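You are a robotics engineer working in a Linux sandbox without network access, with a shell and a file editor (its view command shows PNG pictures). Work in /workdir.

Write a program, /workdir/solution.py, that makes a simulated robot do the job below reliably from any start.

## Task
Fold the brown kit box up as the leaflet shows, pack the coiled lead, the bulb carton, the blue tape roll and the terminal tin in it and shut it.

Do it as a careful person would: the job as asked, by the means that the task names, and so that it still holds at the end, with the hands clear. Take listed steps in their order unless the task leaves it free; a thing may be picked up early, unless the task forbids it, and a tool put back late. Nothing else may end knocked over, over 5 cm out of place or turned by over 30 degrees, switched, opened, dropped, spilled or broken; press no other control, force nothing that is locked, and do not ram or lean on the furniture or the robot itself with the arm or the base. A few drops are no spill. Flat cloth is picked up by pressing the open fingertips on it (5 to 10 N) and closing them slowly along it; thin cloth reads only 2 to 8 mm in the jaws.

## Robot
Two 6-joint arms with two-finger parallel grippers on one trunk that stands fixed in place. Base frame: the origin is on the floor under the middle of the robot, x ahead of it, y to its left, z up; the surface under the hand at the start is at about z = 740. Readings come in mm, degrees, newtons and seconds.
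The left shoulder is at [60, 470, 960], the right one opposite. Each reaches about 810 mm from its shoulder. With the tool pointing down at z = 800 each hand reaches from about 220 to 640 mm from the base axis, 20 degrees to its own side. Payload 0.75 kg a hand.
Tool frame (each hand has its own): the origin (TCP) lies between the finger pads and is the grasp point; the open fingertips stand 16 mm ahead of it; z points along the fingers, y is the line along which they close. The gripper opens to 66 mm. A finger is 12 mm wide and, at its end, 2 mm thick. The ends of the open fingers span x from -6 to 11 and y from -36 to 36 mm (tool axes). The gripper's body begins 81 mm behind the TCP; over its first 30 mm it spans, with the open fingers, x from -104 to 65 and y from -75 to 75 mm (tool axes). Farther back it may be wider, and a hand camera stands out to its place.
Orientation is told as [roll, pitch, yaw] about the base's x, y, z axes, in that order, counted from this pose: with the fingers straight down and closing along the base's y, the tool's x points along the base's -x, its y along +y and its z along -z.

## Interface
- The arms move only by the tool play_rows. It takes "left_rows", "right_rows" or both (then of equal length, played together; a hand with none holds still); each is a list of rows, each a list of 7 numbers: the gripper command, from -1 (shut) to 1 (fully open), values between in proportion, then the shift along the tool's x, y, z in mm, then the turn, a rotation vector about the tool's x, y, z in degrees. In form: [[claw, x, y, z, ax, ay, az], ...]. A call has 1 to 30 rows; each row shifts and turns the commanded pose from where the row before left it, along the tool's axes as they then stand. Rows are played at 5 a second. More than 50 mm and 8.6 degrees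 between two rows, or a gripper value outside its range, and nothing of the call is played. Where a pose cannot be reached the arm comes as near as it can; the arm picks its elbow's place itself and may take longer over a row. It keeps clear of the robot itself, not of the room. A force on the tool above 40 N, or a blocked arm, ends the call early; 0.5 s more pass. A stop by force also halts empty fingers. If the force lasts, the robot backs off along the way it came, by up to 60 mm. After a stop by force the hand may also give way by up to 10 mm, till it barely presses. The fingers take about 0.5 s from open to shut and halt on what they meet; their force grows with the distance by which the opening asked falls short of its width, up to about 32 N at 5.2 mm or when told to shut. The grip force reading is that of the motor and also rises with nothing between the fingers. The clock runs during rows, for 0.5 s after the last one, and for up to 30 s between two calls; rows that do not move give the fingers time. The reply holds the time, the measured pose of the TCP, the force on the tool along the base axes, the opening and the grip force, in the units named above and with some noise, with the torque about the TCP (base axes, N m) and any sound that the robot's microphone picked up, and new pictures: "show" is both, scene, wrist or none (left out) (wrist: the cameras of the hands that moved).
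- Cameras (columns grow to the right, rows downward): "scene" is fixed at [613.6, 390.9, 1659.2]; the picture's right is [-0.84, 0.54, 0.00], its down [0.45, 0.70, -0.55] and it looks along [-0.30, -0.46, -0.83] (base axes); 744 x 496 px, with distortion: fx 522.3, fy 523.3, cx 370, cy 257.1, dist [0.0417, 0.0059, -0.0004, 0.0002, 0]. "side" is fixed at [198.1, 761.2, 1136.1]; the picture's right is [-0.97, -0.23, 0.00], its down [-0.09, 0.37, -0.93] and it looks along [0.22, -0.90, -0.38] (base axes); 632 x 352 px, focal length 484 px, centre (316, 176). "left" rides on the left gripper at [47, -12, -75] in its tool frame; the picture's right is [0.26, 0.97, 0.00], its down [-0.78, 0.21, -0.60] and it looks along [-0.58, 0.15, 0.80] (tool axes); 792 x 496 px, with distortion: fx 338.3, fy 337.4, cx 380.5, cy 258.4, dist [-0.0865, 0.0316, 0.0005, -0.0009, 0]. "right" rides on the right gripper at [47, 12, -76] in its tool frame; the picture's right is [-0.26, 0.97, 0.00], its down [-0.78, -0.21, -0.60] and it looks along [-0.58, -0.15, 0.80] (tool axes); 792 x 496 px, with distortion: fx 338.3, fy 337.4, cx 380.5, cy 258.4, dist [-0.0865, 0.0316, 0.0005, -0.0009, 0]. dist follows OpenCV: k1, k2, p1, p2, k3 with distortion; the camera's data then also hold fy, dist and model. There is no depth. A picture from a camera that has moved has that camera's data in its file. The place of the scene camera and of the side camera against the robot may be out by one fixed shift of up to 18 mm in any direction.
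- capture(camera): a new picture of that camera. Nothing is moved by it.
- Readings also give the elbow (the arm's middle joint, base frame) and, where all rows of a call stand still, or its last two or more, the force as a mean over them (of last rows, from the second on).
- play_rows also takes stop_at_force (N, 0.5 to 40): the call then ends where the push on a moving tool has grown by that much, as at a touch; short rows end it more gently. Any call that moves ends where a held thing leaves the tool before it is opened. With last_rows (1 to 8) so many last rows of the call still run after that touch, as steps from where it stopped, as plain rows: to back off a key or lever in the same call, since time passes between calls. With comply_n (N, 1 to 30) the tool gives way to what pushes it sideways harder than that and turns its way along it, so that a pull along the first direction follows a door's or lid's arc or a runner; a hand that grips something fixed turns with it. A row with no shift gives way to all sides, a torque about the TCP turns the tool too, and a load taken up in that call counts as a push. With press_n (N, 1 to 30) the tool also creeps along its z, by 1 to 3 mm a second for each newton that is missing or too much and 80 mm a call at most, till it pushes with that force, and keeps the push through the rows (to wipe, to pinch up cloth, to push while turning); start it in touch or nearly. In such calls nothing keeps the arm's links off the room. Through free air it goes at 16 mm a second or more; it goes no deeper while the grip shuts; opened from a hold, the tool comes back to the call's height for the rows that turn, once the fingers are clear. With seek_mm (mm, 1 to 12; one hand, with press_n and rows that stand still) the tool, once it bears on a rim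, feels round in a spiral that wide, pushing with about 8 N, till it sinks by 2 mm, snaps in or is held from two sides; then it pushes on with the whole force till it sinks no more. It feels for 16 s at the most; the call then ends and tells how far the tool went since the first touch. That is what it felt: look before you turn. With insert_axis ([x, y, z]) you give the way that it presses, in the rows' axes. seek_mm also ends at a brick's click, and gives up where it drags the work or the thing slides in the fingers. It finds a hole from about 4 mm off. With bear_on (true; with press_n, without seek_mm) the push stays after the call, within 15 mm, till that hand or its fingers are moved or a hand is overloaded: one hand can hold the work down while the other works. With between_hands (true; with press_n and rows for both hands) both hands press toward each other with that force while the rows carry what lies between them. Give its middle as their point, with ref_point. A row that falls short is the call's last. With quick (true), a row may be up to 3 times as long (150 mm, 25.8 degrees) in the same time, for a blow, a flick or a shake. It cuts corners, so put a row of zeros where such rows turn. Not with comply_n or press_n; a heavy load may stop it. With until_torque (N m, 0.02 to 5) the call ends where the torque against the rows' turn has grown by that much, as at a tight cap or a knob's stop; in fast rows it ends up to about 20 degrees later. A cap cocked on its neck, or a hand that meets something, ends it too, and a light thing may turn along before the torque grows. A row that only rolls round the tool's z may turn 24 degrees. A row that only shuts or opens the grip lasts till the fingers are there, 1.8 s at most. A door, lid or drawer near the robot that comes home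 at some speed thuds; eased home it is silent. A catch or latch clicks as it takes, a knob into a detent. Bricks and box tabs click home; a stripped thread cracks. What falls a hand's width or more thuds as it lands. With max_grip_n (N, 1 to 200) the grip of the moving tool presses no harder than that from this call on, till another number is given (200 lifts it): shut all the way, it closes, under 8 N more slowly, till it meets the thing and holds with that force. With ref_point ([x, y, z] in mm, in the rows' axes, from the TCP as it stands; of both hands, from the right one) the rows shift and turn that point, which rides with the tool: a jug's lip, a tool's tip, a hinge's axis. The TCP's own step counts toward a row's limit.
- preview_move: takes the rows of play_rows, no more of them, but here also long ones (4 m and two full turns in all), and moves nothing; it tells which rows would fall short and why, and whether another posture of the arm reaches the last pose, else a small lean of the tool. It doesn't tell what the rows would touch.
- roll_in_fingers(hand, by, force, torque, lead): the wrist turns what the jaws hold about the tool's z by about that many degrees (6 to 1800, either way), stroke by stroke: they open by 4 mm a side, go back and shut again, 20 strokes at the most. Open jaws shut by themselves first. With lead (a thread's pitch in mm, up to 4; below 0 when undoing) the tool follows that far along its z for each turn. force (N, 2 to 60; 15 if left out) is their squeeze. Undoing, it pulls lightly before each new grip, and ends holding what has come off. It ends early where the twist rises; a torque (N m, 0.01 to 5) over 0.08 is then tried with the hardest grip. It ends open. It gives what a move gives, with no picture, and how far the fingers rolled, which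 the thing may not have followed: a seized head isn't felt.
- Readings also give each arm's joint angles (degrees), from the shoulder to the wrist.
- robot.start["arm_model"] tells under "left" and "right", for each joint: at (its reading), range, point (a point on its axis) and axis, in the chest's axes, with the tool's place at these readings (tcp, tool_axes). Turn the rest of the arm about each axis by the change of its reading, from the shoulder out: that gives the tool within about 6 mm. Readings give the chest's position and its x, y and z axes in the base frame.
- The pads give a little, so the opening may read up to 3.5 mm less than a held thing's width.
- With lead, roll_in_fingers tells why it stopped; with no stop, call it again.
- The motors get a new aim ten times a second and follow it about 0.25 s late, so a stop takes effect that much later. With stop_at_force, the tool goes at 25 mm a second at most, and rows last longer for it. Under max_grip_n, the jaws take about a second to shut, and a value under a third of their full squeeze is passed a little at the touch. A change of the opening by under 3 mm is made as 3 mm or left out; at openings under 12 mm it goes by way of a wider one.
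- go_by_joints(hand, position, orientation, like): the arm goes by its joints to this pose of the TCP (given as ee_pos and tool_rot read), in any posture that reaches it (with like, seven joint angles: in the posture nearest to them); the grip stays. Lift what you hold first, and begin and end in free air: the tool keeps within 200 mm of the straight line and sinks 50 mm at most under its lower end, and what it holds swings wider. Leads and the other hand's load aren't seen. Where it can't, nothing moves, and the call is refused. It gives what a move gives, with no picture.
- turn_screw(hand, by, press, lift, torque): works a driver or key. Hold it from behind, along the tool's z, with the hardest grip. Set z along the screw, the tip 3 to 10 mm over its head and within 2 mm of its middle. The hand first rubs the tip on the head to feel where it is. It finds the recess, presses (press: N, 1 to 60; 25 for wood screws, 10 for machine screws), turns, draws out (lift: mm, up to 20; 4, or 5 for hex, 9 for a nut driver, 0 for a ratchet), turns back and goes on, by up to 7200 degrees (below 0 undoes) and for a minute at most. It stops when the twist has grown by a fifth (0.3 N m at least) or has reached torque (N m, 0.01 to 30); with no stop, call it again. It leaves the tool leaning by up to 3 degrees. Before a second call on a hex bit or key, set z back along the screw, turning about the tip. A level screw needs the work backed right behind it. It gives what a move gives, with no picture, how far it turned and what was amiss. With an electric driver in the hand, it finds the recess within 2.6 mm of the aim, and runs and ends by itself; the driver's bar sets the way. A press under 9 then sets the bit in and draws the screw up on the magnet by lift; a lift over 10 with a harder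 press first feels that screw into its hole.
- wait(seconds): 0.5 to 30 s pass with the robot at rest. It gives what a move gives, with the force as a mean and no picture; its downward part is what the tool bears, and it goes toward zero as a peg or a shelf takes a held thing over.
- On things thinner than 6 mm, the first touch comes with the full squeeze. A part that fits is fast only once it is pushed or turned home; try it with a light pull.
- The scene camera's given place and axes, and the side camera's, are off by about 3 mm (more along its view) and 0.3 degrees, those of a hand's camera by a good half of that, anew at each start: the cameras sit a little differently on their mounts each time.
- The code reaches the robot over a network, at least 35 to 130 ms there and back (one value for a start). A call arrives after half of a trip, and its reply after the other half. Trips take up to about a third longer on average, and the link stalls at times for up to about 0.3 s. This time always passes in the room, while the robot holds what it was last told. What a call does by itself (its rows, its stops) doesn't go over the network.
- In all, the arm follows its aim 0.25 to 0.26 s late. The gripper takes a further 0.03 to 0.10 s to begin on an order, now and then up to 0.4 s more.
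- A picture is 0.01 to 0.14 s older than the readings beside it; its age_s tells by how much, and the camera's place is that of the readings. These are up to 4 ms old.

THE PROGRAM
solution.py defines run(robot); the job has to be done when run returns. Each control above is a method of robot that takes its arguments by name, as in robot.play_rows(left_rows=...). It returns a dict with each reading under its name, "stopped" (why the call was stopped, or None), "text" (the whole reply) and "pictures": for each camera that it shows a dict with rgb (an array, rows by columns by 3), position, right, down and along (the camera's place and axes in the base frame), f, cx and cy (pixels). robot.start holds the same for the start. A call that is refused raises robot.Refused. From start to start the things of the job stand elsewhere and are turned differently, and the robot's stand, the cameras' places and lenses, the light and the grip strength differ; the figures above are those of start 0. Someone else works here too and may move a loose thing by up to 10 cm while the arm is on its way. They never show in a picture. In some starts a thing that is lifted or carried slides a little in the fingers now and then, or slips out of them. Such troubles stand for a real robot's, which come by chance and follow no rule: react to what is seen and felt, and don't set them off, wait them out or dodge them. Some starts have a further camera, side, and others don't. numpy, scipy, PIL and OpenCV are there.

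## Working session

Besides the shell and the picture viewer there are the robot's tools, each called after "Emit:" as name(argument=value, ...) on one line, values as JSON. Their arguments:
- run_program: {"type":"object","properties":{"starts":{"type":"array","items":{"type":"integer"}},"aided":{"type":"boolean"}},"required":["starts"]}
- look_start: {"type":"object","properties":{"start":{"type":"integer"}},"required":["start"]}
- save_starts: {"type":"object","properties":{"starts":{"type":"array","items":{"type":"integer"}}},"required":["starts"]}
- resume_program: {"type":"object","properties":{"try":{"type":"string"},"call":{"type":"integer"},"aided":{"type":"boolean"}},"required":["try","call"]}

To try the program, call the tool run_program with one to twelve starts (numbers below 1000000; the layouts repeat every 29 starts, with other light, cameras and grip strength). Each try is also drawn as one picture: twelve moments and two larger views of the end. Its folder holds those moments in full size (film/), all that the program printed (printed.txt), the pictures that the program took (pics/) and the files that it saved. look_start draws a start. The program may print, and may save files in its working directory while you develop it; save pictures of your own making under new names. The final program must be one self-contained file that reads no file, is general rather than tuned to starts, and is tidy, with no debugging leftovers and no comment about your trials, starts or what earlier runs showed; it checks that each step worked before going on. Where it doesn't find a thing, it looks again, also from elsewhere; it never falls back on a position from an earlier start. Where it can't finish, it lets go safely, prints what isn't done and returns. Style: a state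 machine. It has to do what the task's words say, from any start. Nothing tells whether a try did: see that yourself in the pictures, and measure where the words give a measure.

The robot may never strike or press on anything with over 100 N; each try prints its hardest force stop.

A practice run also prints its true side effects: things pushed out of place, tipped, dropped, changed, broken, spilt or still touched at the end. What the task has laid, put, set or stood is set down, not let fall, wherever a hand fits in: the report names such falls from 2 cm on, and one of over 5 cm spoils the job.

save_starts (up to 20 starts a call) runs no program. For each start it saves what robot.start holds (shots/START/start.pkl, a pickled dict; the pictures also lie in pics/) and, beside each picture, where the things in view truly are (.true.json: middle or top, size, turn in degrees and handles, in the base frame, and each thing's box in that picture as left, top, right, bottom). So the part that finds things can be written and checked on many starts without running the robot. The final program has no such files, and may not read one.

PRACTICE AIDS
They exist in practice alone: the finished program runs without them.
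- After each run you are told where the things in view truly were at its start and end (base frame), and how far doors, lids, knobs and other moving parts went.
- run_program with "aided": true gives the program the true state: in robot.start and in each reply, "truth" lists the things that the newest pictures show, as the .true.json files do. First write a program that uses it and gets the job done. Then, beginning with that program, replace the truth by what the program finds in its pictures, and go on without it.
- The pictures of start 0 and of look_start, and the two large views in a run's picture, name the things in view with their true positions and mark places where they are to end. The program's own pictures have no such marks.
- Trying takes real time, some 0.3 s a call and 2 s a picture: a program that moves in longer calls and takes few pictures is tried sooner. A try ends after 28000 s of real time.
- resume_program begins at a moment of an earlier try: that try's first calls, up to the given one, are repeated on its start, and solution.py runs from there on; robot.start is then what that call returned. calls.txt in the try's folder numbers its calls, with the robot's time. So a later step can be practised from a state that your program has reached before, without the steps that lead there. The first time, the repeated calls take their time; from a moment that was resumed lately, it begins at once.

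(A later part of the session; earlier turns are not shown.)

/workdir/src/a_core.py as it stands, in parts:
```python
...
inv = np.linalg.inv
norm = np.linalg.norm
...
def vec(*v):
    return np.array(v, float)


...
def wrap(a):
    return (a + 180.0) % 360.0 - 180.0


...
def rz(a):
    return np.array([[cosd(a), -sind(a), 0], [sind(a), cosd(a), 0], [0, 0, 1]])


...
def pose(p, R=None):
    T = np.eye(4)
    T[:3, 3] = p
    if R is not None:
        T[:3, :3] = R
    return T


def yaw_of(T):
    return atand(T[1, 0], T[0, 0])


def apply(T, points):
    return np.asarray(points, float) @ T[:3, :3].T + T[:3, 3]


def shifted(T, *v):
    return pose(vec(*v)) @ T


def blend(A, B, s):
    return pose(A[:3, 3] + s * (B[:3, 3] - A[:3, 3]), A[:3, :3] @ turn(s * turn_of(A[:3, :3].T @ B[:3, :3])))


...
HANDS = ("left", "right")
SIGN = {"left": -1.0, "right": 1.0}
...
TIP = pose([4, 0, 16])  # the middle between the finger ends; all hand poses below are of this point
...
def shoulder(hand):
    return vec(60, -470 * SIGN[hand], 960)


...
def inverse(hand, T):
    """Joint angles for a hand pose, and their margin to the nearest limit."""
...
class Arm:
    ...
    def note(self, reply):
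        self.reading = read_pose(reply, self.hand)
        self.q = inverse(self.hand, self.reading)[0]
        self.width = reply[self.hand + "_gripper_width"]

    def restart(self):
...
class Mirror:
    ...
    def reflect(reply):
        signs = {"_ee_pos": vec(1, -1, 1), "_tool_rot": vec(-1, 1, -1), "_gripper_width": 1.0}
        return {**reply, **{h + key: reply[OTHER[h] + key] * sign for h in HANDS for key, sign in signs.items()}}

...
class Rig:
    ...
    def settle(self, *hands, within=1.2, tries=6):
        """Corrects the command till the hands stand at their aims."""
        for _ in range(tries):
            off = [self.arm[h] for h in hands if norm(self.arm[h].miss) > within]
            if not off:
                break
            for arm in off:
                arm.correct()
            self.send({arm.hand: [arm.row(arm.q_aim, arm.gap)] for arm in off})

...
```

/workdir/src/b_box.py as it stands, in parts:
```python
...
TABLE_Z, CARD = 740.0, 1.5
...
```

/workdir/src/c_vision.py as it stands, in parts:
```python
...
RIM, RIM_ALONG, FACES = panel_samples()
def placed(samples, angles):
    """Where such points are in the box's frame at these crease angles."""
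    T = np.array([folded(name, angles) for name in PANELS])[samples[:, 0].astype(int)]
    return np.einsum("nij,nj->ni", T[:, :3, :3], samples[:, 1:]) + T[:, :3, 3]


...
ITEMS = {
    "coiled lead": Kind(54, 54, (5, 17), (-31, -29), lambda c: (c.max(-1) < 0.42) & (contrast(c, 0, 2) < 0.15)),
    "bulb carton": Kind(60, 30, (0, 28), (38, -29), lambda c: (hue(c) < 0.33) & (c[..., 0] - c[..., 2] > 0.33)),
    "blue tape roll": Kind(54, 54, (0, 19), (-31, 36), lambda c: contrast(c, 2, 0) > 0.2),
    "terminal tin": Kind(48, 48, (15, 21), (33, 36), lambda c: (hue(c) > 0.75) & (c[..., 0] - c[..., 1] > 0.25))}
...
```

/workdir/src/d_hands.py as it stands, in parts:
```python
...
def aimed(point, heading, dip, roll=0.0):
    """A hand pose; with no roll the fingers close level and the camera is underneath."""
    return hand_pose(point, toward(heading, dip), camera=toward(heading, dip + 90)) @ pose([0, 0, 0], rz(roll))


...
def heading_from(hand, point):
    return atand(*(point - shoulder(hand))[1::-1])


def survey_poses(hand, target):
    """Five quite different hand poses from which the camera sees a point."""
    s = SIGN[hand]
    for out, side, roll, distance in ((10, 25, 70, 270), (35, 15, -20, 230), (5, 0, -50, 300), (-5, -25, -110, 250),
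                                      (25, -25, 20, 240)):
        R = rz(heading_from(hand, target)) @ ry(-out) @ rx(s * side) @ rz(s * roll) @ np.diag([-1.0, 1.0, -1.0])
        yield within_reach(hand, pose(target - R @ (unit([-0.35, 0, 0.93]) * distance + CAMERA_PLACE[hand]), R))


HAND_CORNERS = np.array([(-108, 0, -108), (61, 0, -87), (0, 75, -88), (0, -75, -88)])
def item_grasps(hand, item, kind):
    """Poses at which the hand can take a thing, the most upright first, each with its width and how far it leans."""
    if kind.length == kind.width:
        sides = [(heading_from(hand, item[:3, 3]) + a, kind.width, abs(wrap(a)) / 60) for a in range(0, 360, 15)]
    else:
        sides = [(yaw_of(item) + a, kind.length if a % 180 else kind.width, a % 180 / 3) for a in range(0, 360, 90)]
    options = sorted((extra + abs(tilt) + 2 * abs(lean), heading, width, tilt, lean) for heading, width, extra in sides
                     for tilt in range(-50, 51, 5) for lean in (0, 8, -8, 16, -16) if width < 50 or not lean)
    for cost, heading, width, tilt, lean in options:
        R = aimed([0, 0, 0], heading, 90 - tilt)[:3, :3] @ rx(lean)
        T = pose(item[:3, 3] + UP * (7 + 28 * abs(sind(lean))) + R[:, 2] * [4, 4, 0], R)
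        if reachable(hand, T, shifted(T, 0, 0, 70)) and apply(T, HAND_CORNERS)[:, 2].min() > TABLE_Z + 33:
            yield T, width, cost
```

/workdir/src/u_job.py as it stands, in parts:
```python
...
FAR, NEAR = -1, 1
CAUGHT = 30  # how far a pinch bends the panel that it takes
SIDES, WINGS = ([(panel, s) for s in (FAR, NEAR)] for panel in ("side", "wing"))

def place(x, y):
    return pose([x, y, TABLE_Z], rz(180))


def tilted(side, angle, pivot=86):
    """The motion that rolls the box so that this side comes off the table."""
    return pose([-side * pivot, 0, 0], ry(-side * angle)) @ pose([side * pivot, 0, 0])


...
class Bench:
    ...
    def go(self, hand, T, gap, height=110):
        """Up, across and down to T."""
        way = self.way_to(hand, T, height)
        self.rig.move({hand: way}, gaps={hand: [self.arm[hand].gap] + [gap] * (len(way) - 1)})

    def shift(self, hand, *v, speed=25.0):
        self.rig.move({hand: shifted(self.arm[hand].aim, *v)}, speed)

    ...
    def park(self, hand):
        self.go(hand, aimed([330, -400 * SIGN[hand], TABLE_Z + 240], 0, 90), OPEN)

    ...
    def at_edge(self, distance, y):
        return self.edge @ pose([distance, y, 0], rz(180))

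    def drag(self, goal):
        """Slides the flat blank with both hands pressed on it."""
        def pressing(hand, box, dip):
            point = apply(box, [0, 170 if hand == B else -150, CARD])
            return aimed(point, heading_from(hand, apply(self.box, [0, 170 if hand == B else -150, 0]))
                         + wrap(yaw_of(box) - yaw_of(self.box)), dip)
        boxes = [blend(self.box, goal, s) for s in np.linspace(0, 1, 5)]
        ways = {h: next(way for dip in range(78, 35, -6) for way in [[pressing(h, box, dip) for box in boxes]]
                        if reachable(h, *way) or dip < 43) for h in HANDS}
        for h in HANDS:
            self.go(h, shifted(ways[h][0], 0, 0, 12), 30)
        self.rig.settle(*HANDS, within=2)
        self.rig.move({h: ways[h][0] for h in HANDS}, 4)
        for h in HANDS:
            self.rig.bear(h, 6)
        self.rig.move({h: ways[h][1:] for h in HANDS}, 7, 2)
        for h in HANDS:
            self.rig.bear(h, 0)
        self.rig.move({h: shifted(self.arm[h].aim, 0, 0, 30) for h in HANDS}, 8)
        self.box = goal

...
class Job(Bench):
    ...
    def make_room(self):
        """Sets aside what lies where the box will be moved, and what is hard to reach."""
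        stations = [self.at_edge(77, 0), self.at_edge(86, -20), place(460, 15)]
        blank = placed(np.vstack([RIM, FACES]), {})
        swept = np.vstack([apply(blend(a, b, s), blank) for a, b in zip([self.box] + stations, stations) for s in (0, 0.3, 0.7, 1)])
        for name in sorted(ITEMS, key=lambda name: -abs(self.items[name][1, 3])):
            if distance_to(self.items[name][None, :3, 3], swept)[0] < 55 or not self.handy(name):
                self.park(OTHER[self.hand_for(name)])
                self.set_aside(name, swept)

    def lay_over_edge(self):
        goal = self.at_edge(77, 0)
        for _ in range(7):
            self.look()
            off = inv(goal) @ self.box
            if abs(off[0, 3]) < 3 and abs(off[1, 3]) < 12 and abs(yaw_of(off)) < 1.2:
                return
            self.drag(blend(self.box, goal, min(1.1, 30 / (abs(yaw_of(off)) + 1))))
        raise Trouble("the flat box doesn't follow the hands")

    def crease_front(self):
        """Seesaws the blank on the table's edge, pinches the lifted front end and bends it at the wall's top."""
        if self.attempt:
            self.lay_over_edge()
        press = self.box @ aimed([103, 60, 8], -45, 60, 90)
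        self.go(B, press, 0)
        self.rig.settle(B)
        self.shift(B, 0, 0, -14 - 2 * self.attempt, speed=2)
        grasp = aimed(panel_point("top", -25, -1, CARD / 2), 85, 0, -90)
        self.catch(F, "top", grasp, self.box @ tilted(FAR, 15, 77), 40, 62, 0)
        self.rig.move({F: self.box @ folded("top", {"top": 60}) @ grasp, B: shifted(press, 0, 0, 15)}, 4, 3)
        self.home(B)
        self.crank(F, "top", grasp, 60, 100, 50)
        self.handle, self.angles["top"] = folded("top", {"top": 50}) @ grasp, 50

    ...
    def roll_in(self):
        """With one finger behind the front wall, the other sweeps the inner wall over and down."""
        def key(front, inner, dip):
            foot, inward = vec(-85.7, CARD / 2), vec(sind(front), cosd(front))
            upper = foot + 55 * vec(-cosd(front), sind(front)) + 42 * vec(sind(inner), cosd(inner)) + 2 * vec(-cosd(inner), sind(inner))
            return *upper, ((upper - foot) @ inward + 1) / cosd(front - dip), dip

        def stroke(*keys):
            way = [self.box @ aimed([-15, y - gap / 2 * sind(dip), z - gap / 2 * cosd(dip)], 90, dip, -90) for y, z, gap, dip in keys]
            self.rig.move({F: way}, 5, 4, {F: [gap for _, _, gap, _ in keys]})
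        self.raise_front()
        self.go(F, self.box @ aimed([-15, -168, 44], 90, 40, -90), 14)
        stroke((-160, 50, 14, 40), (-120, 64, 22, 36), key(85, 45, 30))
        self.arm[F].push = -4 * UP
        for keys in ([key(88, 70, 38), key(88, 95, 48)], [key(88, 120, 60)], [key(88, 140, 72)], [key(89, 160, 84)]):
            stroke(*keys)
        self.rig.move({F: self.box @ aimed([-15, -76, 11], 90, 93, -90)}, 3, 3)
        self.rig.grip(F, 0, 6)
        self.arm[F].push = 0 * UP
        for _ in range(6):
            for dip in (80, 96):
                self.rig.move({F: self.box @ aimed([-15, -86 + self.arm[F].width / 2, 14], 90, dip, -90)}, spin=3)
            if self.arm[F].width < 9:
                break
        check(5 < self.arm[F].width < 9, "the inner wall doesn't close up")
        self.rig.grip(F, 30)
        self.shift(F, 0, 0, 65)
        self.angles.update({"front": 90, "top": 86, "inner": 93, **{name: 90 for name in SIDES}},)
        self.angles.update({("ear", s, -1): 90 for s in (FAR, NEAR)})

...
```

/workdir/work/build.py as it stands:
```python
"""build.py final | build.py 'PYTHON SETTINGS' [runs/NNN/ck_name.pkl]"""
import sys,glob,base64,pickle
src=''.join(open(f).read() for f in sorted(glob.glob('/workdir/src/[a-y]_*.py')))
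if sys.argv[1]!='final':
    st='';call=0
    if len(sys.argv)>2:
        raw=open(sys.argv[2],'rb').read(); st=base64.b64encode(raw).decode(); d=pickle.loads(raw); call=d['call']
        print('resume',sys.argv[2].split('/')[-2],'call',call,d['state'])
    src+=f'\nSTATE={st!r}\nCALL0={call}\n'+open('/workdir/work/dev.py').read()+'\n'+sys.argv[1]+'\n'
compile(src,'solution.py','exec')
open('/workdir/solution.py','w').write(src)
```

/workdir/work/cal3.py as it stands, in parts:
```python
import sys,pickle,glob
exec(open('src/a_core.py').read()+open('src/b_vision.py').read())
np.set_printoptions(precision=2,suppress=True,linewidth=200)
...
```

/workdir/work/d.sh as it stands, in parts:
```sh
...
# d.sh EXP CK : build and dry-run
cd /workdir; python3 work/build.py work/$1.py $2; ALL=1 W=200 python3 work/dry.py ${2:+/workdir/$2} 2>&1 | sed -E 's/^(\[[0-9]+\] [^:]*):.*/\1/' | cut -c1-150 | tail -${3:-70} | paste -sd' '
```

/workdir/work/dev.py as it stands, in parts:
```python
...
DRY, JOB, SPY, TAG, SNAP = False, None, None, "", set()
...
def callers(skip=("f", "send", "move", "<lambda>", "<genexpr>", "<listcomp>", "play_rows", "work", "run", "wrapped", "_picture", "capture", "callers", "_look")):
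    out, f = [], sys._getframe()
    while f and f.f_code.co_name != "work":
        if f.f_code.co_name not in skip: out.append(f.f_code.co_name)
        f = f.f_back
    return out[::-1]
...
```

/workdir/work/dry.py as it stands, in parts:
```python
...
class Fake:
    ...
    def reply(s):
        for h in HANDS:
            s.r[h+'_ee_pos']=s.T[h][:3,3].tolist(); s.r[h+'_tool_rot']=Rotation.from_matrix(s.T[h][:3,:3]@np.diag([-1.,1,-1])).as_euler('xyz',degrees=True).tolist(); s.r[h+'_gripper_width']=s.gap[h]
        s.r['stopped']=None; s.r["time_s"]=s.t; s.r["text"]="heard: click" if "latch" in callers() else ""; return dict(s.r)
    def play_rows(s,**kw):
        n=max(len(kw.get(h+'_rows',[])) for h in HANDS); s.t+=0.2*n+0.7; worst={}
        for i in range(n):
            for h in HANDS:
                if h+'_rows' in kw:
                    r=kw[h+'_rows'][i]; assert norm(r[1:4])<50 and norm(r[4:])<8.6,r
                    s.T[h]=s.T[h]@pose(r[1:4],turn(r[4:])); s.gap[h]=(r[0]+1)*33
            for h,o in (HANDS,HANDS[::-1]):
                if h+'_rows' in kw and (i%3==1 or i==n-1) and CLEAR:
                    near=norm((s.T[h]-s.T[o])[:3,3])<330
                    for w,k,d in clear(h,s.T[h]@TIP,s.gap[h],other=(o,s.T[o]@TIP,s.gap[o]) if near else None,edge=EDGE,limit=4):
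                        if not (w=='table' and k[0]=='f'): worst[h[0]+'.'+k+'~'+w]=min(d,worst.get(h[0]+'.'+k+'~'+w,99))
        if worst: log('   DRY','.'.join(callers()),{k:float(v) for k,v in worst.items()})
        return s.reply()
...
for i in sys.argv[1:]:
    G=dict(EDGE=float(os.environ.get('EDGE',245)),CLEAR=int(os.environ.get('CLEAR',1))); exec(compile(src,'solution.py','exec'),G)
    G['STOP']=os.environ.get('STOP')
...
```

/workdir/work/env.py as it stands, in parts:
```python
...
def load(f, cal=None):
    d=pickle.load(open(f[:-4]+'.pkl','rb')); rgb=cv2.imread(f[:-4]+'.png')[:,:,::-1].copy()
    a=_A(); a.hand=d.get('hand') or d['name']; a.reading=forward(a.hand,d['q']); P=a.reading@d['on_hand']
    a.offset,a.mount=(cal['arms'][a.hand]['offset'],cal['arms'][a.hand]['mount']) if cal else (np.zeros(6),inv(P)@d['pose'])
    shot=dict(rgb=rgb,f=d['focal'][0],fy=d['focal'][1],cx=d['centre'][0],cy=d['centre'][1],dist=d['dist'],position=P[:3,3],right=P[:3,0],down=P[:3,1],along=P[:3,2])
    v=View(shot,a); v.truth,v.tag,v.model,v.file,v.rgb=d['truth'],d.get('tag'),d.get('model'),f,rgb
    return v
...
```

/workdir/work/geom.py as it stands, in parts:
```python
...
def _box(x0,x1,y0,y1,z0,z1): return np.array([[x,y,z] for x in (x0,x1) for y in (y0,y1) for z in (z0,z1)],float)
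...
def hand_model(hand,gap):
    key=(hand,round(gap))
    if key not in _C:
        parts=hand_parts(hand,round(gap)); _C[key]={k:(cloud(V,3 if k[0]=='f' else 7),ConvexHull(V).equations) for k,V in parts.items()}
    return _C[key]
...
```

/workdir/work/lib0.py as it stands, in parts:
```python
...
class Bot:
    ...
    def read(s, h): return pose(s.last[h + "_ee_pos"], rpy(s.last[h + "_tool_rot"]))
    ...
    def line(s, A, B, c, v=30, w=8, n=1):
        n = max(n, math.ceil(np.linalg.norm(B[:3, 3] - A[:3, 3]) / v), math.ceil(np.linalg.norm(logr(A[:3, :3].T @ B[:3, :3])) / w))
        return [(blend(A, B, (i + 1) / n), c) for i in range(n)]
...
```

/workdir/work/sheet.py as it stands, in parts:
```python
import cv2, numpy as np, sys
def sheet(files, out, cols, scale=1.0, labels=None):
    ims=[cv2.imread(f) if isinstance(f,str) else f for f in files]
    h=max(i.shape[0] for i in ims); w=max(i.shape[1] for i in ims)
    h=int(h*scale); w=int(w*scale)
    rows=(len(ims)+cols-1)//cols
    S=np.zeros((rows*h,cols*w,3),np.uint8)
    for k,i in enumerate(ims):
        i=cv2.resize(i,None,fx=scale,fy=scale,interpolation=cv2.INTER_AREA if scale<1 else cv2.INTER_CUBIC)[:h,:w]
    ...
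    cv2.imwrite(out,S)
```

View /workdir/runs/045_start5/film.png

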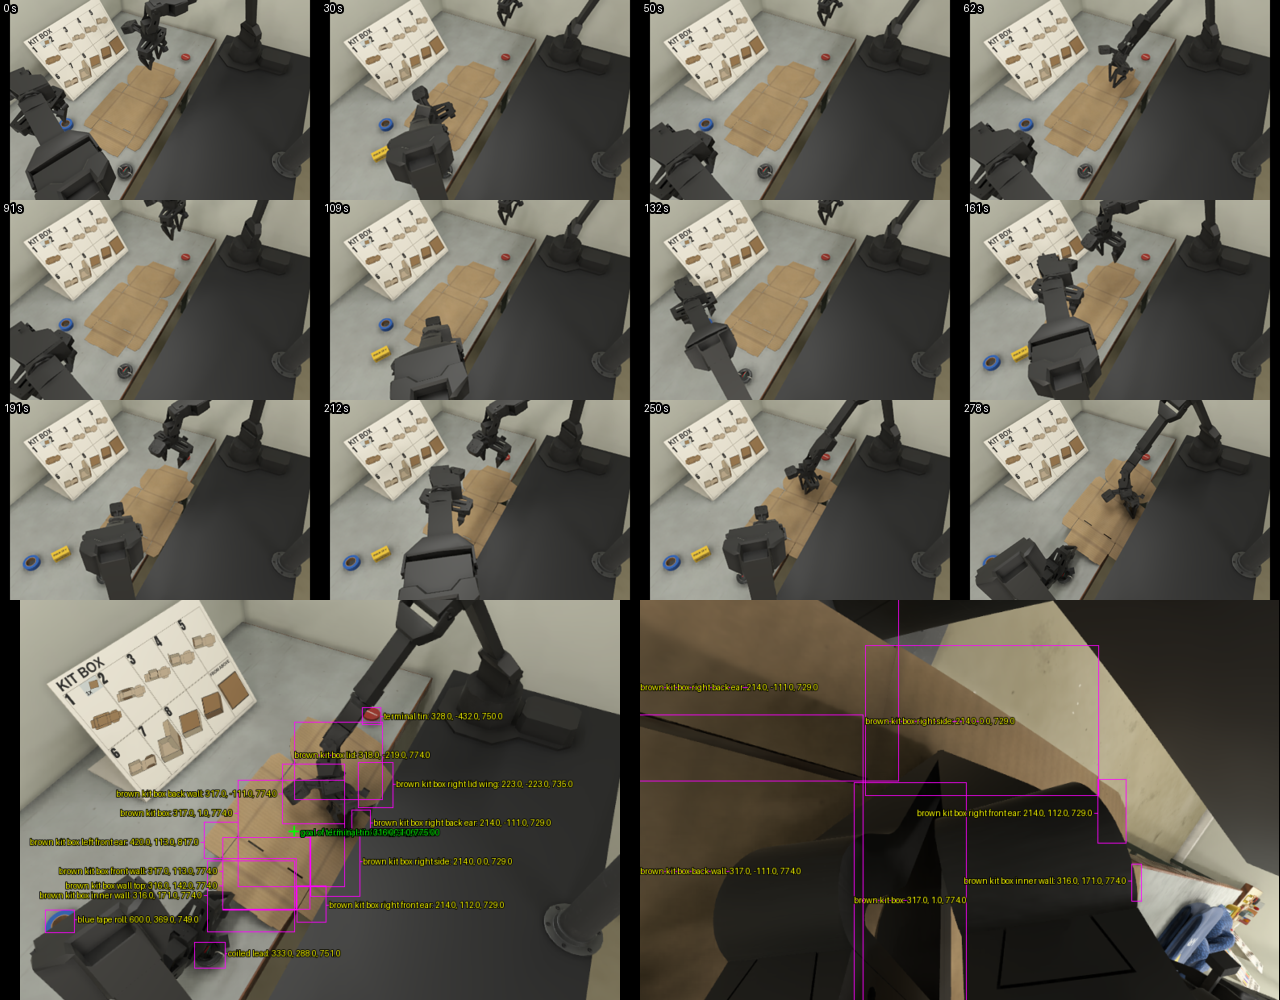

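```bash
cd /workdir; cat work/geom.py | head -60; python3 - <<'E'
import pickle,numpy as np
np.set_printoptions(precision=2,suppress=True)
d=pickle.load(open('/workdir/runs/045_start5/ck_05.pkl','rb'))
print(d['data']['edge'][:2], d['data']['box'][:2], d['truth']['brown kit box'])
E
ls work/old; grep -n "103\|seesaw" -i work/old/*.py | head -20
```

```text
"""offline clearance model (needs src loaded)"""
from scipy.spatial import ConvexHull
def _box(x0,x1,y0,y1,z0,z1): return np.array([[x,y,z] for x in (x0,x1) for y in (y0,y1) for z in (z0,z1)],float)
def hand_parts(hand,gap):
    g=gap/2; parts={}
    for s in (1,-1):
        parts['f%+d'%s]=np.array([(x,s*(g+y),z) for x,y,z in [(-6,0,0),(4,0,0),(-6,1.5,0),(4,1.5,0),(-29,2,-62),(20,2,-62),(-29,28,-62),(20,28,-62),(-23,2,-88),(15,2,-88),(-23,28,-88),(15,28,-88)]],float)
    parts['rail']=_box(-32,15,-75,75,-118,-88)
    c=-12 if hand=='left' else 12
    parts['cam']=np.vstack([_box(40,61,c-11,c+11,-110,-87),_box(15,40,c-5,c+5,-106,-98)])
    parts['dummy']=np.vstack([_box(-108,-60,-24,24,-155,-108),_box(-60,-40,-17,17,-150,-120)])
    parts['body']=_box(-44,22,-25,25,-235,-118)
    return parts
def cloud(V,step=5.0):
    H=ConvexHull(V); out=[]
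    for tri in H.simplices:
        a,b,c=V[tri]; n=int(max(norm(a-b),norm(b-c),norm(c-a))/step)+1
        i,j=np.meshgrid(range(n+1),range(n+1)); m=i+j<=n
        out.append(a+(b-a)*i[m][:,None]/n+(c-a)*j[m][:,None]/n)
    P=np.vstack(out); _,k=np.unique(np.round(P/ (step*0.6)),axis=0,return_index=True)
    return np.vstack([V,P[k]])
_C={}
def hand_model(hand,gap):
    key=(hand,round(gap))
    if key not in _C:
        parts=hand_parts(hand,round(gap)); _C[key]={k:(cloud(V,3 if k[0]=='f' else 7),ConvexHull(V).equations) for k,V in parts.items()}
    return _C[key]
def sd_convex(P,eq): return (P@eq[:,:3].T+eq[:,3]).max(1)
def panel_cloud(name,step=3.0):
    if name not in _C:
        poly=np.array(PANELS[name][3],np.float32); lo,hi=poly.min(0),poly.max(0)
        P=[(x,y) for x in np.arange(lo[0],hi[0],step) for y in np.arange(lo[1],hi[1],step) if cv2.pointPolygonTest(poly,(float(x),float(y)),False)>0]
        for a,b in zip(poly,np.roll(poly,1,0)): P+=list(np.linspace(a,b,int(norm(a-b)/2)+2))
        _C[name]=np.column_stack([np.array(P),np.full(len(P),0.75)])
    return _C[name]
PLAT=ConvexHull(_box(-300,180,-700,700,790,833)).equations
def table_eq(edge): return ConvexHull(_box(edge,900,-700,900,700,740)).equations
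LEAF=ConvexHull(_box(650,800,-380,120,740,1005)).equations
def clear(hand,T,gap,box=None,angles=None,other=None,edge=240,limit=6.0):
    """all (what, part, distance) under limit"""
    out=[]; M=hand_model(hand,gap); Ti=inv(T); tab=table_eq(edge)
    for k,(P,eq) in M.items():
        W=apply(T,P)
        for n,e in (('table',tab),('plat',PLAT),('leaf',LEAF)):
            d=sd_convex(W,e).min()
            if d<limit: out.append((n,k,round(d,1)))
        if other is not None:
            oh,oT,og=other; Q=apply(inv(oT),W)
            for ok,(_,oe) in hand_model(oh,og).items():
                d=sd_convex(Q,oe).min()
                if d<limit+6: out.append(('other.'+ok,k,round(d,1)))
    if box is not None:
        for name in PANELS:
            Q=apply(Ti@box@folded(name,angles),panel_cloud(name))
            for k,(P,eq) in M.items():
                d=sd_convex(Q,eq).min()-0.75
                if d<limit: out.append((name,k,round(d,1)))
    return out
def draw(box,angles,hands,eye,target=None,size=(520,420),f=900,extra=()):
    target=apply(box,[0,0,30]) if target is None else np.array(target,float); eye=target+np.array(eye,float)
[[  1.    -0.01   0.   245.01]
 [  0.01   1.     0.     0.  ]] [[ -1.     0.01   0.   324.7 ]
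 [ -0.01  -1.     0.     1.16]] {'name': 'brown kit box', 'centre': [323.0, 0.0, 741.0], 'size': [172.0, 171.0, 2.0], 'yaw': -180.0, 'tilt': 0, 'foot_top_z': [740.0, 743.0], 'n': 135}
a_core.py
b_box.py
c_vision.py
d_hands.py
t_task.py
u_job.py
work/old/u_job.py:102:        press = self.box @ aimed([103, 60, 8], -45, 60, 90)
work/old/u_job.py:106:        self.note("seesaw", F)
work/old/u_job.py:332:        stroke(key(17, 105), key(12, 103))
```

```bash
cd /workdir; python3 - <<'E'
import re
s=open('work/dry.py').read()
s=s.replace("""            for h,o in (HANDS,HANDS[::-1]):""","""            for h in HANDS:
                if h+'_rows' in kw and FOOT is not None and JOB.edge is not None and not {"carry_item"}&set(callers()):
                    P=apply(s.T[h]@TIP,np.vstack([p for p,_ in hand_model(h,s.gap[h]).values()])); P=P[P[:,2]<TABLE_Z+36]
                    FOOT.append((callers()[0],P[::5]))
            for h,o in (HANDS,HANDS[::-1]):""")
s=s.replace("G=dict(EDGE","G=dict(FOOT=[] if os.environ.get('FOOT') else None,EDGE")
s+="""    if G['FOOT']: pickle.dump(G['FOOT'],open('/tmp/dry/foot.pkl','wb'))
"""
open('work/dry.py','w').write(s)
E
FOOT=1 CLEAR=0 python3 work/dry.py 5; python3 - <<'E'
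import pickle,numpy as np,cv2,glob,json
F=pickle.load(open('/tmp/dry/foot.pkl','rb'))
img=np.full((560,1400,3),255,np.uint8)
def px(x,y): return int(700-y),int(740-x)
names=sorted({n for n,_ in F}); rng=np.random.default_rng(1)
for i,n in enumerate(names):
    c=tuple(int(v) for v in rng.integers(0,220,3)); P=np.vstack([p for m,p in F if m==n])
    for x,y,_ in P: cv2.circle(img,px(x,y),1,c,-1)
    cv2.putText(img,n,(1200,20+18*i),0,0.5,c,1)
    if len(P): print(n,P.min(0)[:2].round(),P.max(0)[:2].round())
for s in range(29):
    T={t['name']:t for f in glob.glob(f'/workdir/shots/{s}/pics/*.true.json') for t in json.load(open(f))['things']}
    flip=-1 if abs(T['brown kit box']['yaw'])<90 else 1
    for n,c in (('coiled lead',(0,0,0)),('bulb carton',(0,200,220)),('blue tape roll',(255,0,0)),('terminal tin',(0,0,255))):
        if n in T: cv2.circle(img,px(T[n]['centre'][0],flip*T[n]['centre'][1]),27,c,1)
for y in range(-600,601,100): cv2.putText(img,str(y),px(200,y),0,0.4,(0,0,0),1); cv2.line(img,px(200,y),px(720,y),(220,220,220))
for x in range(300,701,100): cv2.putText(img,str(x),px(x,690),0,0.4,(0,0,0),1); cv2.line(img,px(x,700),px(x,-700),(220,220,220))
cv2.imwrite('/workdir/work/a.png',img)
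E
```

```text
start 5
END 346 962s
centre_box [370.  60.] [392. 164.]
crease_front [ 213. -146.] [388. 340.]
fold_ears [ 241. -137.] [519. 184.]
latch [355. -68.] [398. -22.]
lay_over_edge [ 274. -210.] [442. 198.]
raise_panel [ 310. -423.] [535. 279.]
roll_in [355. -68.] [420. 278.]
shut [ 335. -450.] [410. -11.]
stand_up [ 231. -226.] [529. 278.]
```

View /workdir/work/a.png

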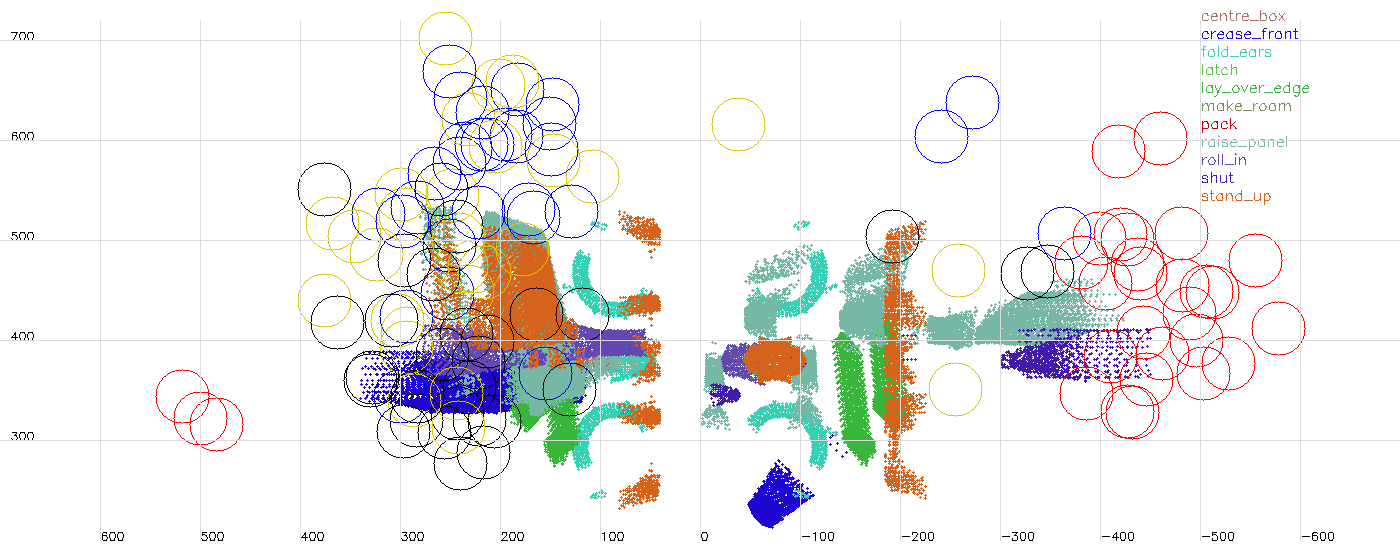

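```bash
cd /workdir; python3 - <<'E'
import glob,json
for s in range(29):
    T={t['name']:t for f in glob.glob(f'/workdir/shots/{s}/pics/*.true.json') for t in json.load(open(f))['things']}
    print(s,*[f"{n.split()[-1]} {T[n]['centre'][0]:.0f},{T[n]['centre'][1]:.0f},{T[n]['yaw']:.0f}" if n in T else '-' for n in ('brown kit box','coiled lead','bulb carton','blue tape roll','terminal tin')],sep=' | ')
E
```

```text
0 | box 415,-107,154 | lead 426,164,-48 | carton 393,294,-151 | roll 531,172,97 | tin 427,-489,-125
1 | box 471,-14,171 | lead 480,296,-117 | carton 702,255,148 | roll 596,219,-6 | tin 361,-446,-57
2 | box 471,-1,-170 | lead 353,231,61 | carton 546,299,90 | roll 651,183,-3 | tin 384,-410,160
3 | box 457,-152,161 | lead 378,222,139 | carton 564,108,42 | roll 567,266,17 | tin 412,-578,66
4 | box 439,-18,-154 | lead 308,256,-167 | carton 440,376,66 | roll 447,253,-61 | tin 448,-512,6
5 | box 413,9,179 | lead 277,240,178 | carton 526,295,-119 | roll 604,184,116 | tin 328,-432,172
6 | box 389,-33,168 | lead 360,330,-69 | carton 621,232,-60 | roll 591,149,-4 | tin 387,-462,150
7 | box 467,-9,166 | lead 319,206,-110 | carton 545,248,-24 | roll 642,240,16 | tin 501,-427,-54
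8 | box 402,-36,166 | lead 288,217,61 | carton 420,303,98 | roll 636,148,147 | tin 367,-503,-155
9 | box 467,-98,177 | lead 320,284,-162 | carton 655,202,-172 | roll 424,294,99 | tin 449,-506,-154
10 | box 428,-61,176 | lead 399,213,-59 | carton 580,147,-100 | roll 526,322,-30 | tin 455,-482,-160
11 | box 391,40,-174 | lead 418,363,-22 | carton 340,286,-111 | roll 592,235,169 | tin 502,-399,-176
12 | box 450,-6,175 | lead 327,243,127 | carton 474,239,-19 | roll 606,195,130 | tin 329,-427,-106
13 | box 369,-23,164 | lead 321,221,-133 | carton 486,324,-127 | roll 628,218,144 | tin 506,-420,-24
14 | box 448,-132,159 | lead 426,118,132 | carton 449,233,-30 | roll 529,129,-43 | tin 507,-481,-83
15 | box 383,-11,169 | lead 551,376,84 | carton 313,242,90 | roll 596,213,92 | tin 476,-437,94
16 | box 448,-6,-179 | lead 466,267,85 | carton 504,346,-127 | roll 577,241,-103 | tin 408,-443,11
17 | box 382,-99,146 | lead 309,297,98 | carton 491,178,-74 | roll 367,155,-64 | tin 400,-496,86
18 | box 446,-155,12 | lead 467,327,56 | carton 351,255,-172 | roll 604,241,159 | tin 322,-500,-69
19 | box 397,-224,-20 | lead 504,192,-33 | carton 616,38,-150 | roll 507,364,113 | tin 316,-484,153
20 | box 426,-36,143 | lead 514,244,-168 | carton 407,293,169 | roll 617,151,164 | tin 478,-381,1
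21 | box 365,8,-169 | lead 344,283,60 | carton 594,205,-104 | roll 495,251,-101 | tin 457,-405,-28
22 | box 466,-30,171 | lead 386,258,6 | carton 474,226,-90 | roll 533,283,-2 | tin 377,-528,-81
23 | box 409,2,159 | lead 363,328,68 | carton 501,242,-65 | roll 669,251,-18 | tin 467,-440,-131
24 | box 432,-51,173 | lead 551,259,-21 | carton 468,216,120 | roll 344,300,-144 | tin 589,-418,-132
25 | box 411,12,-163 | lead 420,309,-102 | carton 659,188,-6 | roll 519,298,34 | tin 347,-386,18
26 | box 430,-124,-166 | lead 351,131,-130 | carton 347,244,178 | roll 523,167,29 | tin 480,-555,143
27 | box 384,-104,8 | lead 469,347,-74 | carton 470,258,1 | roll 638,272,-9 | tin 344,-518,-129
28 | box 476,-33,178 | lead 406,234,59 | carton 517,368,-83 | roll 528,222,-41 | tin 602,-460,-84
```

```bash
cd /workdir; cat work/env.py | head -30; cat > work/t.py <<'E'
import glob
exec(''.join(open(f).read() for f in sorted(glob.glob('/workdir/src/[a-y]_*.py'))))
np.set_printoptions(precision=1, suppress=True, linewidth=200)
item=pose([616,-38,740],rz(150))
for T,w,c in list(item_grasps('right',item,ITEMS['bulb carton']))[:10]: print(w,c,T[:3,2],inverse('right',T))
for h in (60,150,-30):
  for tilt in (30,40,45,50,55,60):
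    T=aimed([616,-38,748],h,90-tilt); print(h,tilt,inverse('right',T),inverse('right',shifted(T,0,0,70))[1],apply(T,HAND_CORNERS)[:,2].min())
for box in (pose([457,-152,740],rz(161)),pose([382,-99,740],rz(146)),pose([397,224,740],rz(200))):
  goal=pose([322,0,740],rz(180)); goal=blend(box,goal,min(1.1,30/(abs(yaw_of(inv(goal)@box))+1)))
  for hand in HANDS:
    for dip in (78,60,48,42):
      p=[0,170 if hand==B else -150,CARD]
      print(hand,dip,[round(inverse(hand,aimed(apply(b,p),heading_from(hand,apply(box,p))+wrap(yaw_of(b)-yaw_of(box)),dip))[1]) for b in (box,goal)],apply(box,p),inverse(hand,aimed(apply(box,p),heading_from(hand,apply(box,p)),dip))[0])
E
python3 work/t.py
```

```text
import sys,pickle,glob,json,os
exec(''.join(open(f).read() for f in sorted(glob.glob('/workdir/src/[a-y]_*.py'))))
from sheet import sheet
np.set_printoptions(precision=1,suppress=True,linewidth=200)
def start(i): return pickle.load(open(f'/workdir/shots/{i}/start.pkl','rb'))
def truth0(i):
    th={}
    for f in glob.glob(f'/workdir/shots/{i}/pics/000_*.true.json'):
        for t in json.load(open(f))['things']: th[t['name']]=t
    return th
exec(open('/workdir/work/geom.py').read())

class _A: pass
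def load(f, cal=None):
    d=pickle.load(open(f[:-4]+'.pkl','rb')); rgb=cv2.imread(f[:-4]+'.png')[:,:,::-1].copy()
    a=_A(); a.hand=d.get('hand') or d['name']; a.reading=forward(a.hand,d['q']); P=a.reading@d['on_hand']
    a.offset,a.mount=(cal['arms'][a.hand]['offset'],cal['arms'][a.hand]['mount']) if cal else (np.zeros(6),inv(P)@d['pose'])
    shot=dict(rgb=rgb,f=d['focal'][0],fy=d['focal'][1],cx=d['centre'][0],cy=d['centre'][1],dist=d['dist'],position=P[:3,3],right=P[:3,0],down=P[:3,1],along=P[:3,2])
    v=View(shot,a); v.truth,v.tag,v.model,v.file,v.rgb=d['truth'],d.get('tag'),d.get('model'),f,rgb
    return v
def views(run,pat='',cal=None):
    r=sorted(glob.glob(f'/workdir/runs/*{run}'))[-1]
    cal=pickle.load(open(r+'/ck_cal.pkl','rb')) if cal else None
    return [load(f,cal) for f in sorted(glob.glob(f'{r}/v/*{pat}*.png')) if not f.endswith(('scene.png','side.png'))]
def tbox(v): t=v.truth['brown kit box']; return pose([*t['centre'][:2],740],rz(t['yaw']))
def xyy(T): return vec(T[0,3],T[1,3],atand(T[1,0],T[0,0]))
def classes(v):
    im=(np.clip(v.image*110,0,255)).astype(np.uint8)[:,:,::-1].copy()
    for f,c in [(is_table,(200,200,200)),(is_card,(60,120,180))]+list(zip([k.shows for k in ITEMS.values()],[(90,0,90),(0,255,255),(255,0,0),(0,0,255)])): im[f(v.image)]=c
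    return im
60 30 (array([ 34.1,  80.9,  11.3,  14.4,  61.1, -29.8]), np.float64(-10.872637490396642)) -4.293339837145965 792.8442101292461
60 40 (array([ 32.8,  67.2,  43.3,  29.6,  36.5, -46. ]), np.float64(2.8008586040639614)) 10.067564589956405 775.4358223604722
60 45 (array([ 32.1,  65.1,  50.4,  41.7,  29.8, -58.3]), np.float64(4.947003492652769)) 12.716507363861652 766.3847763108503
60 50 (array([ 31.5,  64. ,  55.6,  58.2,  25.5, -74.7]), np.float64(6.030642257115716)) 14.266208366986746 757.1938110124712
60 55 (array([ 30.9,  63.7,  59.5,  77.5,  24.1, -94.1]), np.float64(6.320207948335124)) 15.004887364682844 747.9328752609125
60 60 (array([  30.4,   64. ,   62.3,   95.9,   25.5, -112.4]), np.float64(5.9513049361116686)) 15.073017083731429 738.6724503691493
150 30 (array([  30.4,   80.5,   11.3,   26.5,  102.7, -117. ]), np.float64(-72.07128012340337)) -72.62155999329309 792.8442101292461
150 40 (array([  28.4,   82. ,   11.3,   34.9,  107. , -117.2]), np.float64(-80.46610671678906)) -80.04630672116309 775.4358223604722
150 45 (array([  27.5,   82.9,   11.3,   39.1,  109.1, -117.1]), np.float64(-84.60789924411893)) -83.62918096436385 766.3847763108503
150 50 (array([  26.7,   83.8,   11.3,   43.4,  111.2, -116.8]), np.float64(-88.67280986579442)) -87.09289704447218 757.1938110124712
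150 55 (array([  26. ,   84.9,   11.3,   47.6,  113.2, -116.3]), np.float64(-92.63274169879315)) -90.41458082275159 747.9328752609125
150 60 (array([  25.4,   85.9,   11.3,   51.9,  115.2, -115.6]), np.float64(-96.46111865173458)) -93.57282932056654 738.6724503691493
-30 30 (array([ 46.1,  80.7,  11.3, -29.4,  81.4,  78.9]), np.float64(-33.09620560922656)) -33.71019338771197 792.8442101292461
-30 40 (array([ 48.7,  82.5,  11.3, -39.8,  79.9,  83.8]), np.float64(-30.232772208597055)) -29.749597802541757 775.4358223604722
-30 45 (array([ 49.9,  83.6,  11.3, -45.1,  79.4,  86.3]), np.float64(-29.402209735979454)) -28.26041034233009 766.3847763108503
-30 50 (array([ 51. ,  84.8,  11.3, -50.4,  79.2,  88.9]), np.float64(-28.98640174571665)) -27.12093614554908 757.1938110124712
-30 55 (array([ 52. ,  86. ,  11.3, -55.7,  79.3,  91.5]), np.float64(-28.990073310406444)) -26.34351318055093 747.9328752609125
-30 60 (array([ 52.9,  87.4,  11.3, -60.9,  79.6,  94.1]), np.float64(-29.413182622035094)) -25.936639818768924 738.6724503691493
left 78 [-9, 21] [505.8 -10.2 741.5] [47.1 79.3 11.3  0.  77.4  0. ]
left 60 [12, 13] [505.8 -10.2 741.5] [47.1 57.6 60.2 -0.  32.2  0. ]
left 48 [7, 12] [505.8 -10.2 741.5] [47.1 53.7 74.2 -0.  10.   0. ]
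left 42 [-5, 4] [505.8 -10.2 741.5] [  47.1   53.3   79.2 -180.     0.5  180. ]
right 78 [17, 20] [ 401.7 -312.7  741.5] [ 24.7  24.3 124.1   0.   19.6   0. ]
right 60 [-5, 4] [ 401.7 -312.7  741.5] [ 24.7  22.8 137.7 180.   10.5 180. ]
right 48 [-5, -1] [ 401.7 -312.7  741.5] [  24.7   26.7  144.4  180.    33.1 -180. ]
right 42 [-5, -3] [ 401.7 -312.7  741.5] [  24.7   30.4  146.8 -180.    45.1  180. ]
left 78 [13, 28] [465.9  25.4 741.5] [47.6 57.4 55.7 -0.  54.9  0. ]
left 60 [19, 17] [465.9  25.4 741.5] [47.6 47.9 80.6  0.  21.6 -0. ]
left 48 [-2, 27] [465.9  25.4 741.5] [47.6 46.  91.4 -0.   0.6 -0. ]
left 42 [-5, 17] [465.9  25.4 741.5] [  47.6   46.3   95.4  180.     9.6 -180. ]
right 78 [10, 20] [ 286.9 -239.9  741.5] [ 45.4  18.9 135.8   0.   13.3  -0. ]
right 60 [-5, 14] [ 286.9 -239.9  741.5] [  45.4   19.2  148.6  180.    17.8 -180. ]
right 48 [-5, 11] [ 286.9 -239.9  741.5] [  45.4   25.6  154.8 -180.    42.4  180. ]
right 42 [-5, 4] [ 286.9 -239.9  741.5] [ 45.4  31.1 156.7 180.   55.8 180. ]
left 78 [8, 24] [345.7 365.  741.5] [ 20.2  17.1 139.8  -0.   11.2   0. ]
left 60 [-5, 4] [345.7 365.  741.5] [  20.2   18.2  152.3  180.    20.5 -180. ]
left 48 [-5, 6] [345.7 365.  741.5] [ 20.2  25.9 158.3 180.   46.2 180. ]
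left 42 [-5, 1] [345.7 365.  741.5] [ 20.2  32.2 160.1 180.   60.3 180. ]
right 78 [-9, 17] [455.1  64.3 741.5] [53.5 79.3 11.3  0.  77.4 -0. ]
right 60 [10, 11] [455.1  64.3 741.5] [53.5 59.7 55.8 -0.  34.5  0. ]
right 48 [9, 3] [455.1  64.3 741.5] [53.5 55.3 70.8 -0.  11.9  0. ]
right 42 [-2, -2] [455.1  64.3 741.5] [53.5 54.7 76.   0.   1.3  0. ]
```

```bash
cd /workdir; python3 - <<'E'
import re
def sub(f,a,b):
    s=open(f).read(); assert s.count(a)==1,(f,a,s.count(a)); open(f,'w').write(s.replace(a,b))
U='src/u_job.py'
s=open(U).read()
a=s.index('        def pressing(hand, box, dip):'); b=s.index('        for h in HANDS:\n            self.go(h, shifted(ways[h][0], 0, 0, 12), 30)')
s=s[:a]+'''        boxes = [blend(self.box, goal, s) for s in np.linspace(0, 1, 5)]
        ways = {h: [pointing(h, apply(box, [0, 10 + 160 * SIGN[h], CARD])) for box in boxes] for h in HANDS}
'''+s[b:]
s=s.replace('shifted(ways[h][0], 0, 0, 12), 30)','shifted(ways[h][0], 0, 0, 12), 0)')
open(U,'w').write(s)
sub('src/d_hands.py','def survey_poses(','''def pointing(hand, point):
    """The hand pose that puts the fingertips on a point, leaning as far as the reach needs."""
    return aimed(point, heading_from(hand, point), np.interp(norm((point - shoulder(hand))[:2]), [300, 550, 700], [90, 80, 48]))


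def survey_poses(''')
sub('src/d_hands.py','TABLE_Z + 33','TABLE_Z + 24')
sub(U,'''        stations = [self.at_edge(77, 0), self.at_edge(86, -20), place(460, 15)]
        blank = placed(np.vstack([RIM, FACES]), {})
        swept = np.vstack([apply(blend(a, b, s), blank) for a, b in zip([self.box] + stations, stations) for s in (0, 0.3, 0.7, 1)])
''','''        stations = [self.at_edge(72, 0), self.at_edge(86, -20), place(460, 15)]
        blank = placed(np.vstack([RIM, FACES]), {})
        swept = np.vstack([apply(blend(a, b, s), blank) for a, b in zip([self.box] + stations, stations)
                           for s in (0, 0.3, 0.7, 1)] + [HAND_LANES])
''')
sub(U,'SIDES, WINGS =','''# Where the hands pass low beyond the box's ends.
HAND_LANES = np.array([(x, y, TABLE_Z) for y, x0, x1 in ((335, 335, 385), (270, 335, 530), (-410, 400, 450))
                       for x in np.linspace(x0, x1, 5)])
SIDES, WINGS =''')
sub(U,'''        goal = self.at_edge(77, 0)
''','''        goal = self.at_edge(72, 0)
''')
sub(U,'abs(off[0, 3]) < 3 and abs(off[1, 3]) < 12 and abs(yaw_of(off)) < 1.2','abs(off[0, 3]) < 7 and abs(off[1, 3]) < 15 and abs(yaw_of(off)) < 2.5')
sub(U,'min(1.1, 30 /','min(1.2, 40 /')
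sub(U,'''        press = self.box @ aimed([103, 60, 8], -45, 60, 90)
        self.go(B, press, 0)
        self.rig.settle(B)
        self.shift(B, 0, 0, -14 - 2 * self.attempt, speed=2)
''','''        pivot = (inv(self.edge) @ self.box)[0, 3]
        press = self.box @ aimed([pivot + 46, 50, 8], -45, 60, 90)
        self.go(B, press, 0)
        self.rig.settle(B)
        self.shift(B, 0, 0, -22 - 2 * self.attempt, speed=2)
''')
sub(U,'tilted(FAR, 15, 77)','tilted(FAR, 15, pivot)')
sub(U,'**{name: 90 for name in SIDES}},)','**{name: 90 for name in SIDES}})')
A='src/a_core.py'
sub(A,'''        self.width = reply[self.hand + "_gripper_width"]
''','''        self.width, self.force = reply[self.hand + "_gripper_width"], norm(reply[self.hand + "_contact_force"])
''')
sub(A,'"_gripper_width": 1.0}','"_contact_force": vec(1, -1, 1), "_gripper_width": 1.0}')
sub(A,'''if norm(self.arm[h].miss) > within]''','''if norm(self.arm[h].miss) > within and self.arm[h].force < 22]''')
sub(A,'''till the hands stand at their aims."""''','''till the hands stand at their aims or bear on something."""''')
sub('work/geom.py',"LEAF=ConvexHull(_box(650,800,-380,120,740,1005)).equations","LEAF=ConvexHull([(x,y,z) for x,z in ((650,740),(720,1005),(850,740)) for y in (-380,120)]).equations")
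E
python3 work/build.py 'HALT=True; SNAP={"crease_front"}';  (CLEAR=0 timeout 550 python3 work/dry.py 3 17 19 20 26 2>&1 | tail -100)
```

```text
start 3
END 359 1005s
start 17
END 357 992s
start 19
END 360 1002s
start 20
END 362 1017s
start 26
END 358 1000s
```

Emit:
run_program(starts=[5], aided=true)

```text
start 5: the program ran to its end; ended at 328 s after 200 calls; force stops 0; side effects: kit box inner is still touched; picture: runs/046_start5/film.png
truly, at the start (base frame, mm): brown kit box middle [413.0, 9.0, 741.0], turned 179.0 degrees; coiled lead middle [277.0, 240.0, 750.0], turned 178.0 degrees; brown kit box inside top [413.0, 8.0, 742.0], turned 179.0 degrees; bulb carton middle [526.0, 295.0, 754.0], turned -119.0 degrees; blue tape roll middle [604.0, 184.0, 749.0], turned 116.0 degrees; terminal tin middle [328.0, -432.0, 750.0], turned 172.0 degrees; brown kit box right back ear middle [299.0, -101.0, 741.0], turned to 0.0 degrees (shut 90.0, open 0.0); brown kit box back wall middle [411.0, -103.0, 741.0], turned to -0.0 degrees (shut 90.0, open 0.0); brown kit box inner wall middle [416.0, 179.0, 741.0], turned to -0.0 degrees (shut 90.0, open 0.0); brown kit box right side middle [300.0, 11.0, 741.0], turned to -0.0 degrees (shut 90.0, open 0.0); brown kit box right lid wing middle [306.0, -212.0, 741.0], turned to 0.0 degrees (shut 90.0, open 0.0); brown kit box wall top middle [415.0, 150.0, 741.0], turned to -0.0 degrees (shut 90.0, open 0.0); brown kit box lid middle [409.0, -210.0, 741.0], turned to 0.0 degrees (shut 90.0, open 0.0); brown kit box front wall middle [415.0, 121.0, 741.0], turned to -0.0 degrees (shut 90.0, open 0.0); brown kit box left front ear middle [527.0, 119.0, 741.0], turned to -0.0 degrees (shut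 90.0, open 0.0); brown kit box left back ear middle [524.0, -104.0, 741.0], turned to 0.0 degrees (shut 90.0, open 0.0)
truly, at the end (base frame, mm): brown kit box middle [336.0, -2.0, 753.0], turned -175.0 degrees; coiled lead middle [354.0, 411.0, 750.0], turned -147.0 degrees; brown kit box inside top [336.0, -4.0, 754.0], turned -175.0 degrees; bulb carton middle [470.0, 339.0, 754.0], turned -117.0 degrees; blue tape roll middle [600.0, 370.0, 749.0], turned 133.0 degrees; terminal tin middle [328.0, -432.0, 750.0], turned 172.0 degrees; brown kit box inner wall middle [320.0, 158.0, 770.0], turned to 47.7 degrees (shut 90.0, open 0.0); brown kit box wall top middle [324.0, 138.0, 751.0], turned to 0.6 degrees (shut 90.0, open 0.0); brown kit box left back ear middle [456.0, -104.0, 767.0], turned to 0.1 degrees (shut 90.0, open 0.0); brown kit box front wall middle [327.0, 109.0, 751.0], turned to -0.0 degrees (shut 90.0, open 0.0); brown kit box left side middle [447.0, 7.0, 765.0], turned to 0.1 degrees (shut 90.0, open 0.0); brown kit box left front ear middle [438.0, 119.0, 764.0], turned to 0.0 degrees (shut 90.0, open 0.0); brown kit box back wall middle [345.0, -114.0, 754.0], turned to -0.3 degrees (shut 90.0, open 0.0); brown kit box right front ear middle [215.0, 100.0, 738.0], turned to 0.0 degrees (shut 90.0, open 0.0); brown kit box left lid wing middle [456.0, -216.0, 766.0], turned to 0.1 degrees (shut 90.0, open 0.0); brown kit box lid middle [354.0, -221.0, 755.0], turned to 0.2 degrees (shut 90.0, open 0.0)
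truly, parts that move: brown kit box right back ear turns from 90 (shut) to 0 (open) degrees: 0 at the start, 0 to 0.1 on the way, 0.1 at the end; brown kit box back wall turns from 90 (shut) to 0 (open) degrees: -0 at the start, -0.3 to 0.1 on the way, -0.3 at the end; brown kit box inner wall turns from 90 (shut) to 0 (open) degrees: -0 at the start, -0 to 47.7 on the way, 47.7 at the end; brown kit box right side turns from 90 (shut) to 0 (open) degrees: -0 at the start, -5.6 to -0 on the way, -0.7 at the end; brown kit box right lid wing turns from 90 (shut) to 0 (open) degrees: 0 at the start, 0 to 0.1 on the way, 0.1 at the end; brown kit box wall top turns from 90 (shut) to 0 (open) degrees: -0 at the start, -2.2 to 12.3 on the way, 0.6 at the end; brown kit box lid turns from 90 (shut) to 0 (open) degrees: 0 at the start, 0 to 0.2 on the way, 0.2 at the end; brown kit box front wall turns from 90 (shut) to 0 (open) degrees: -0 at the start, -0.3 to 1.2 on the way, -0 at the end
```

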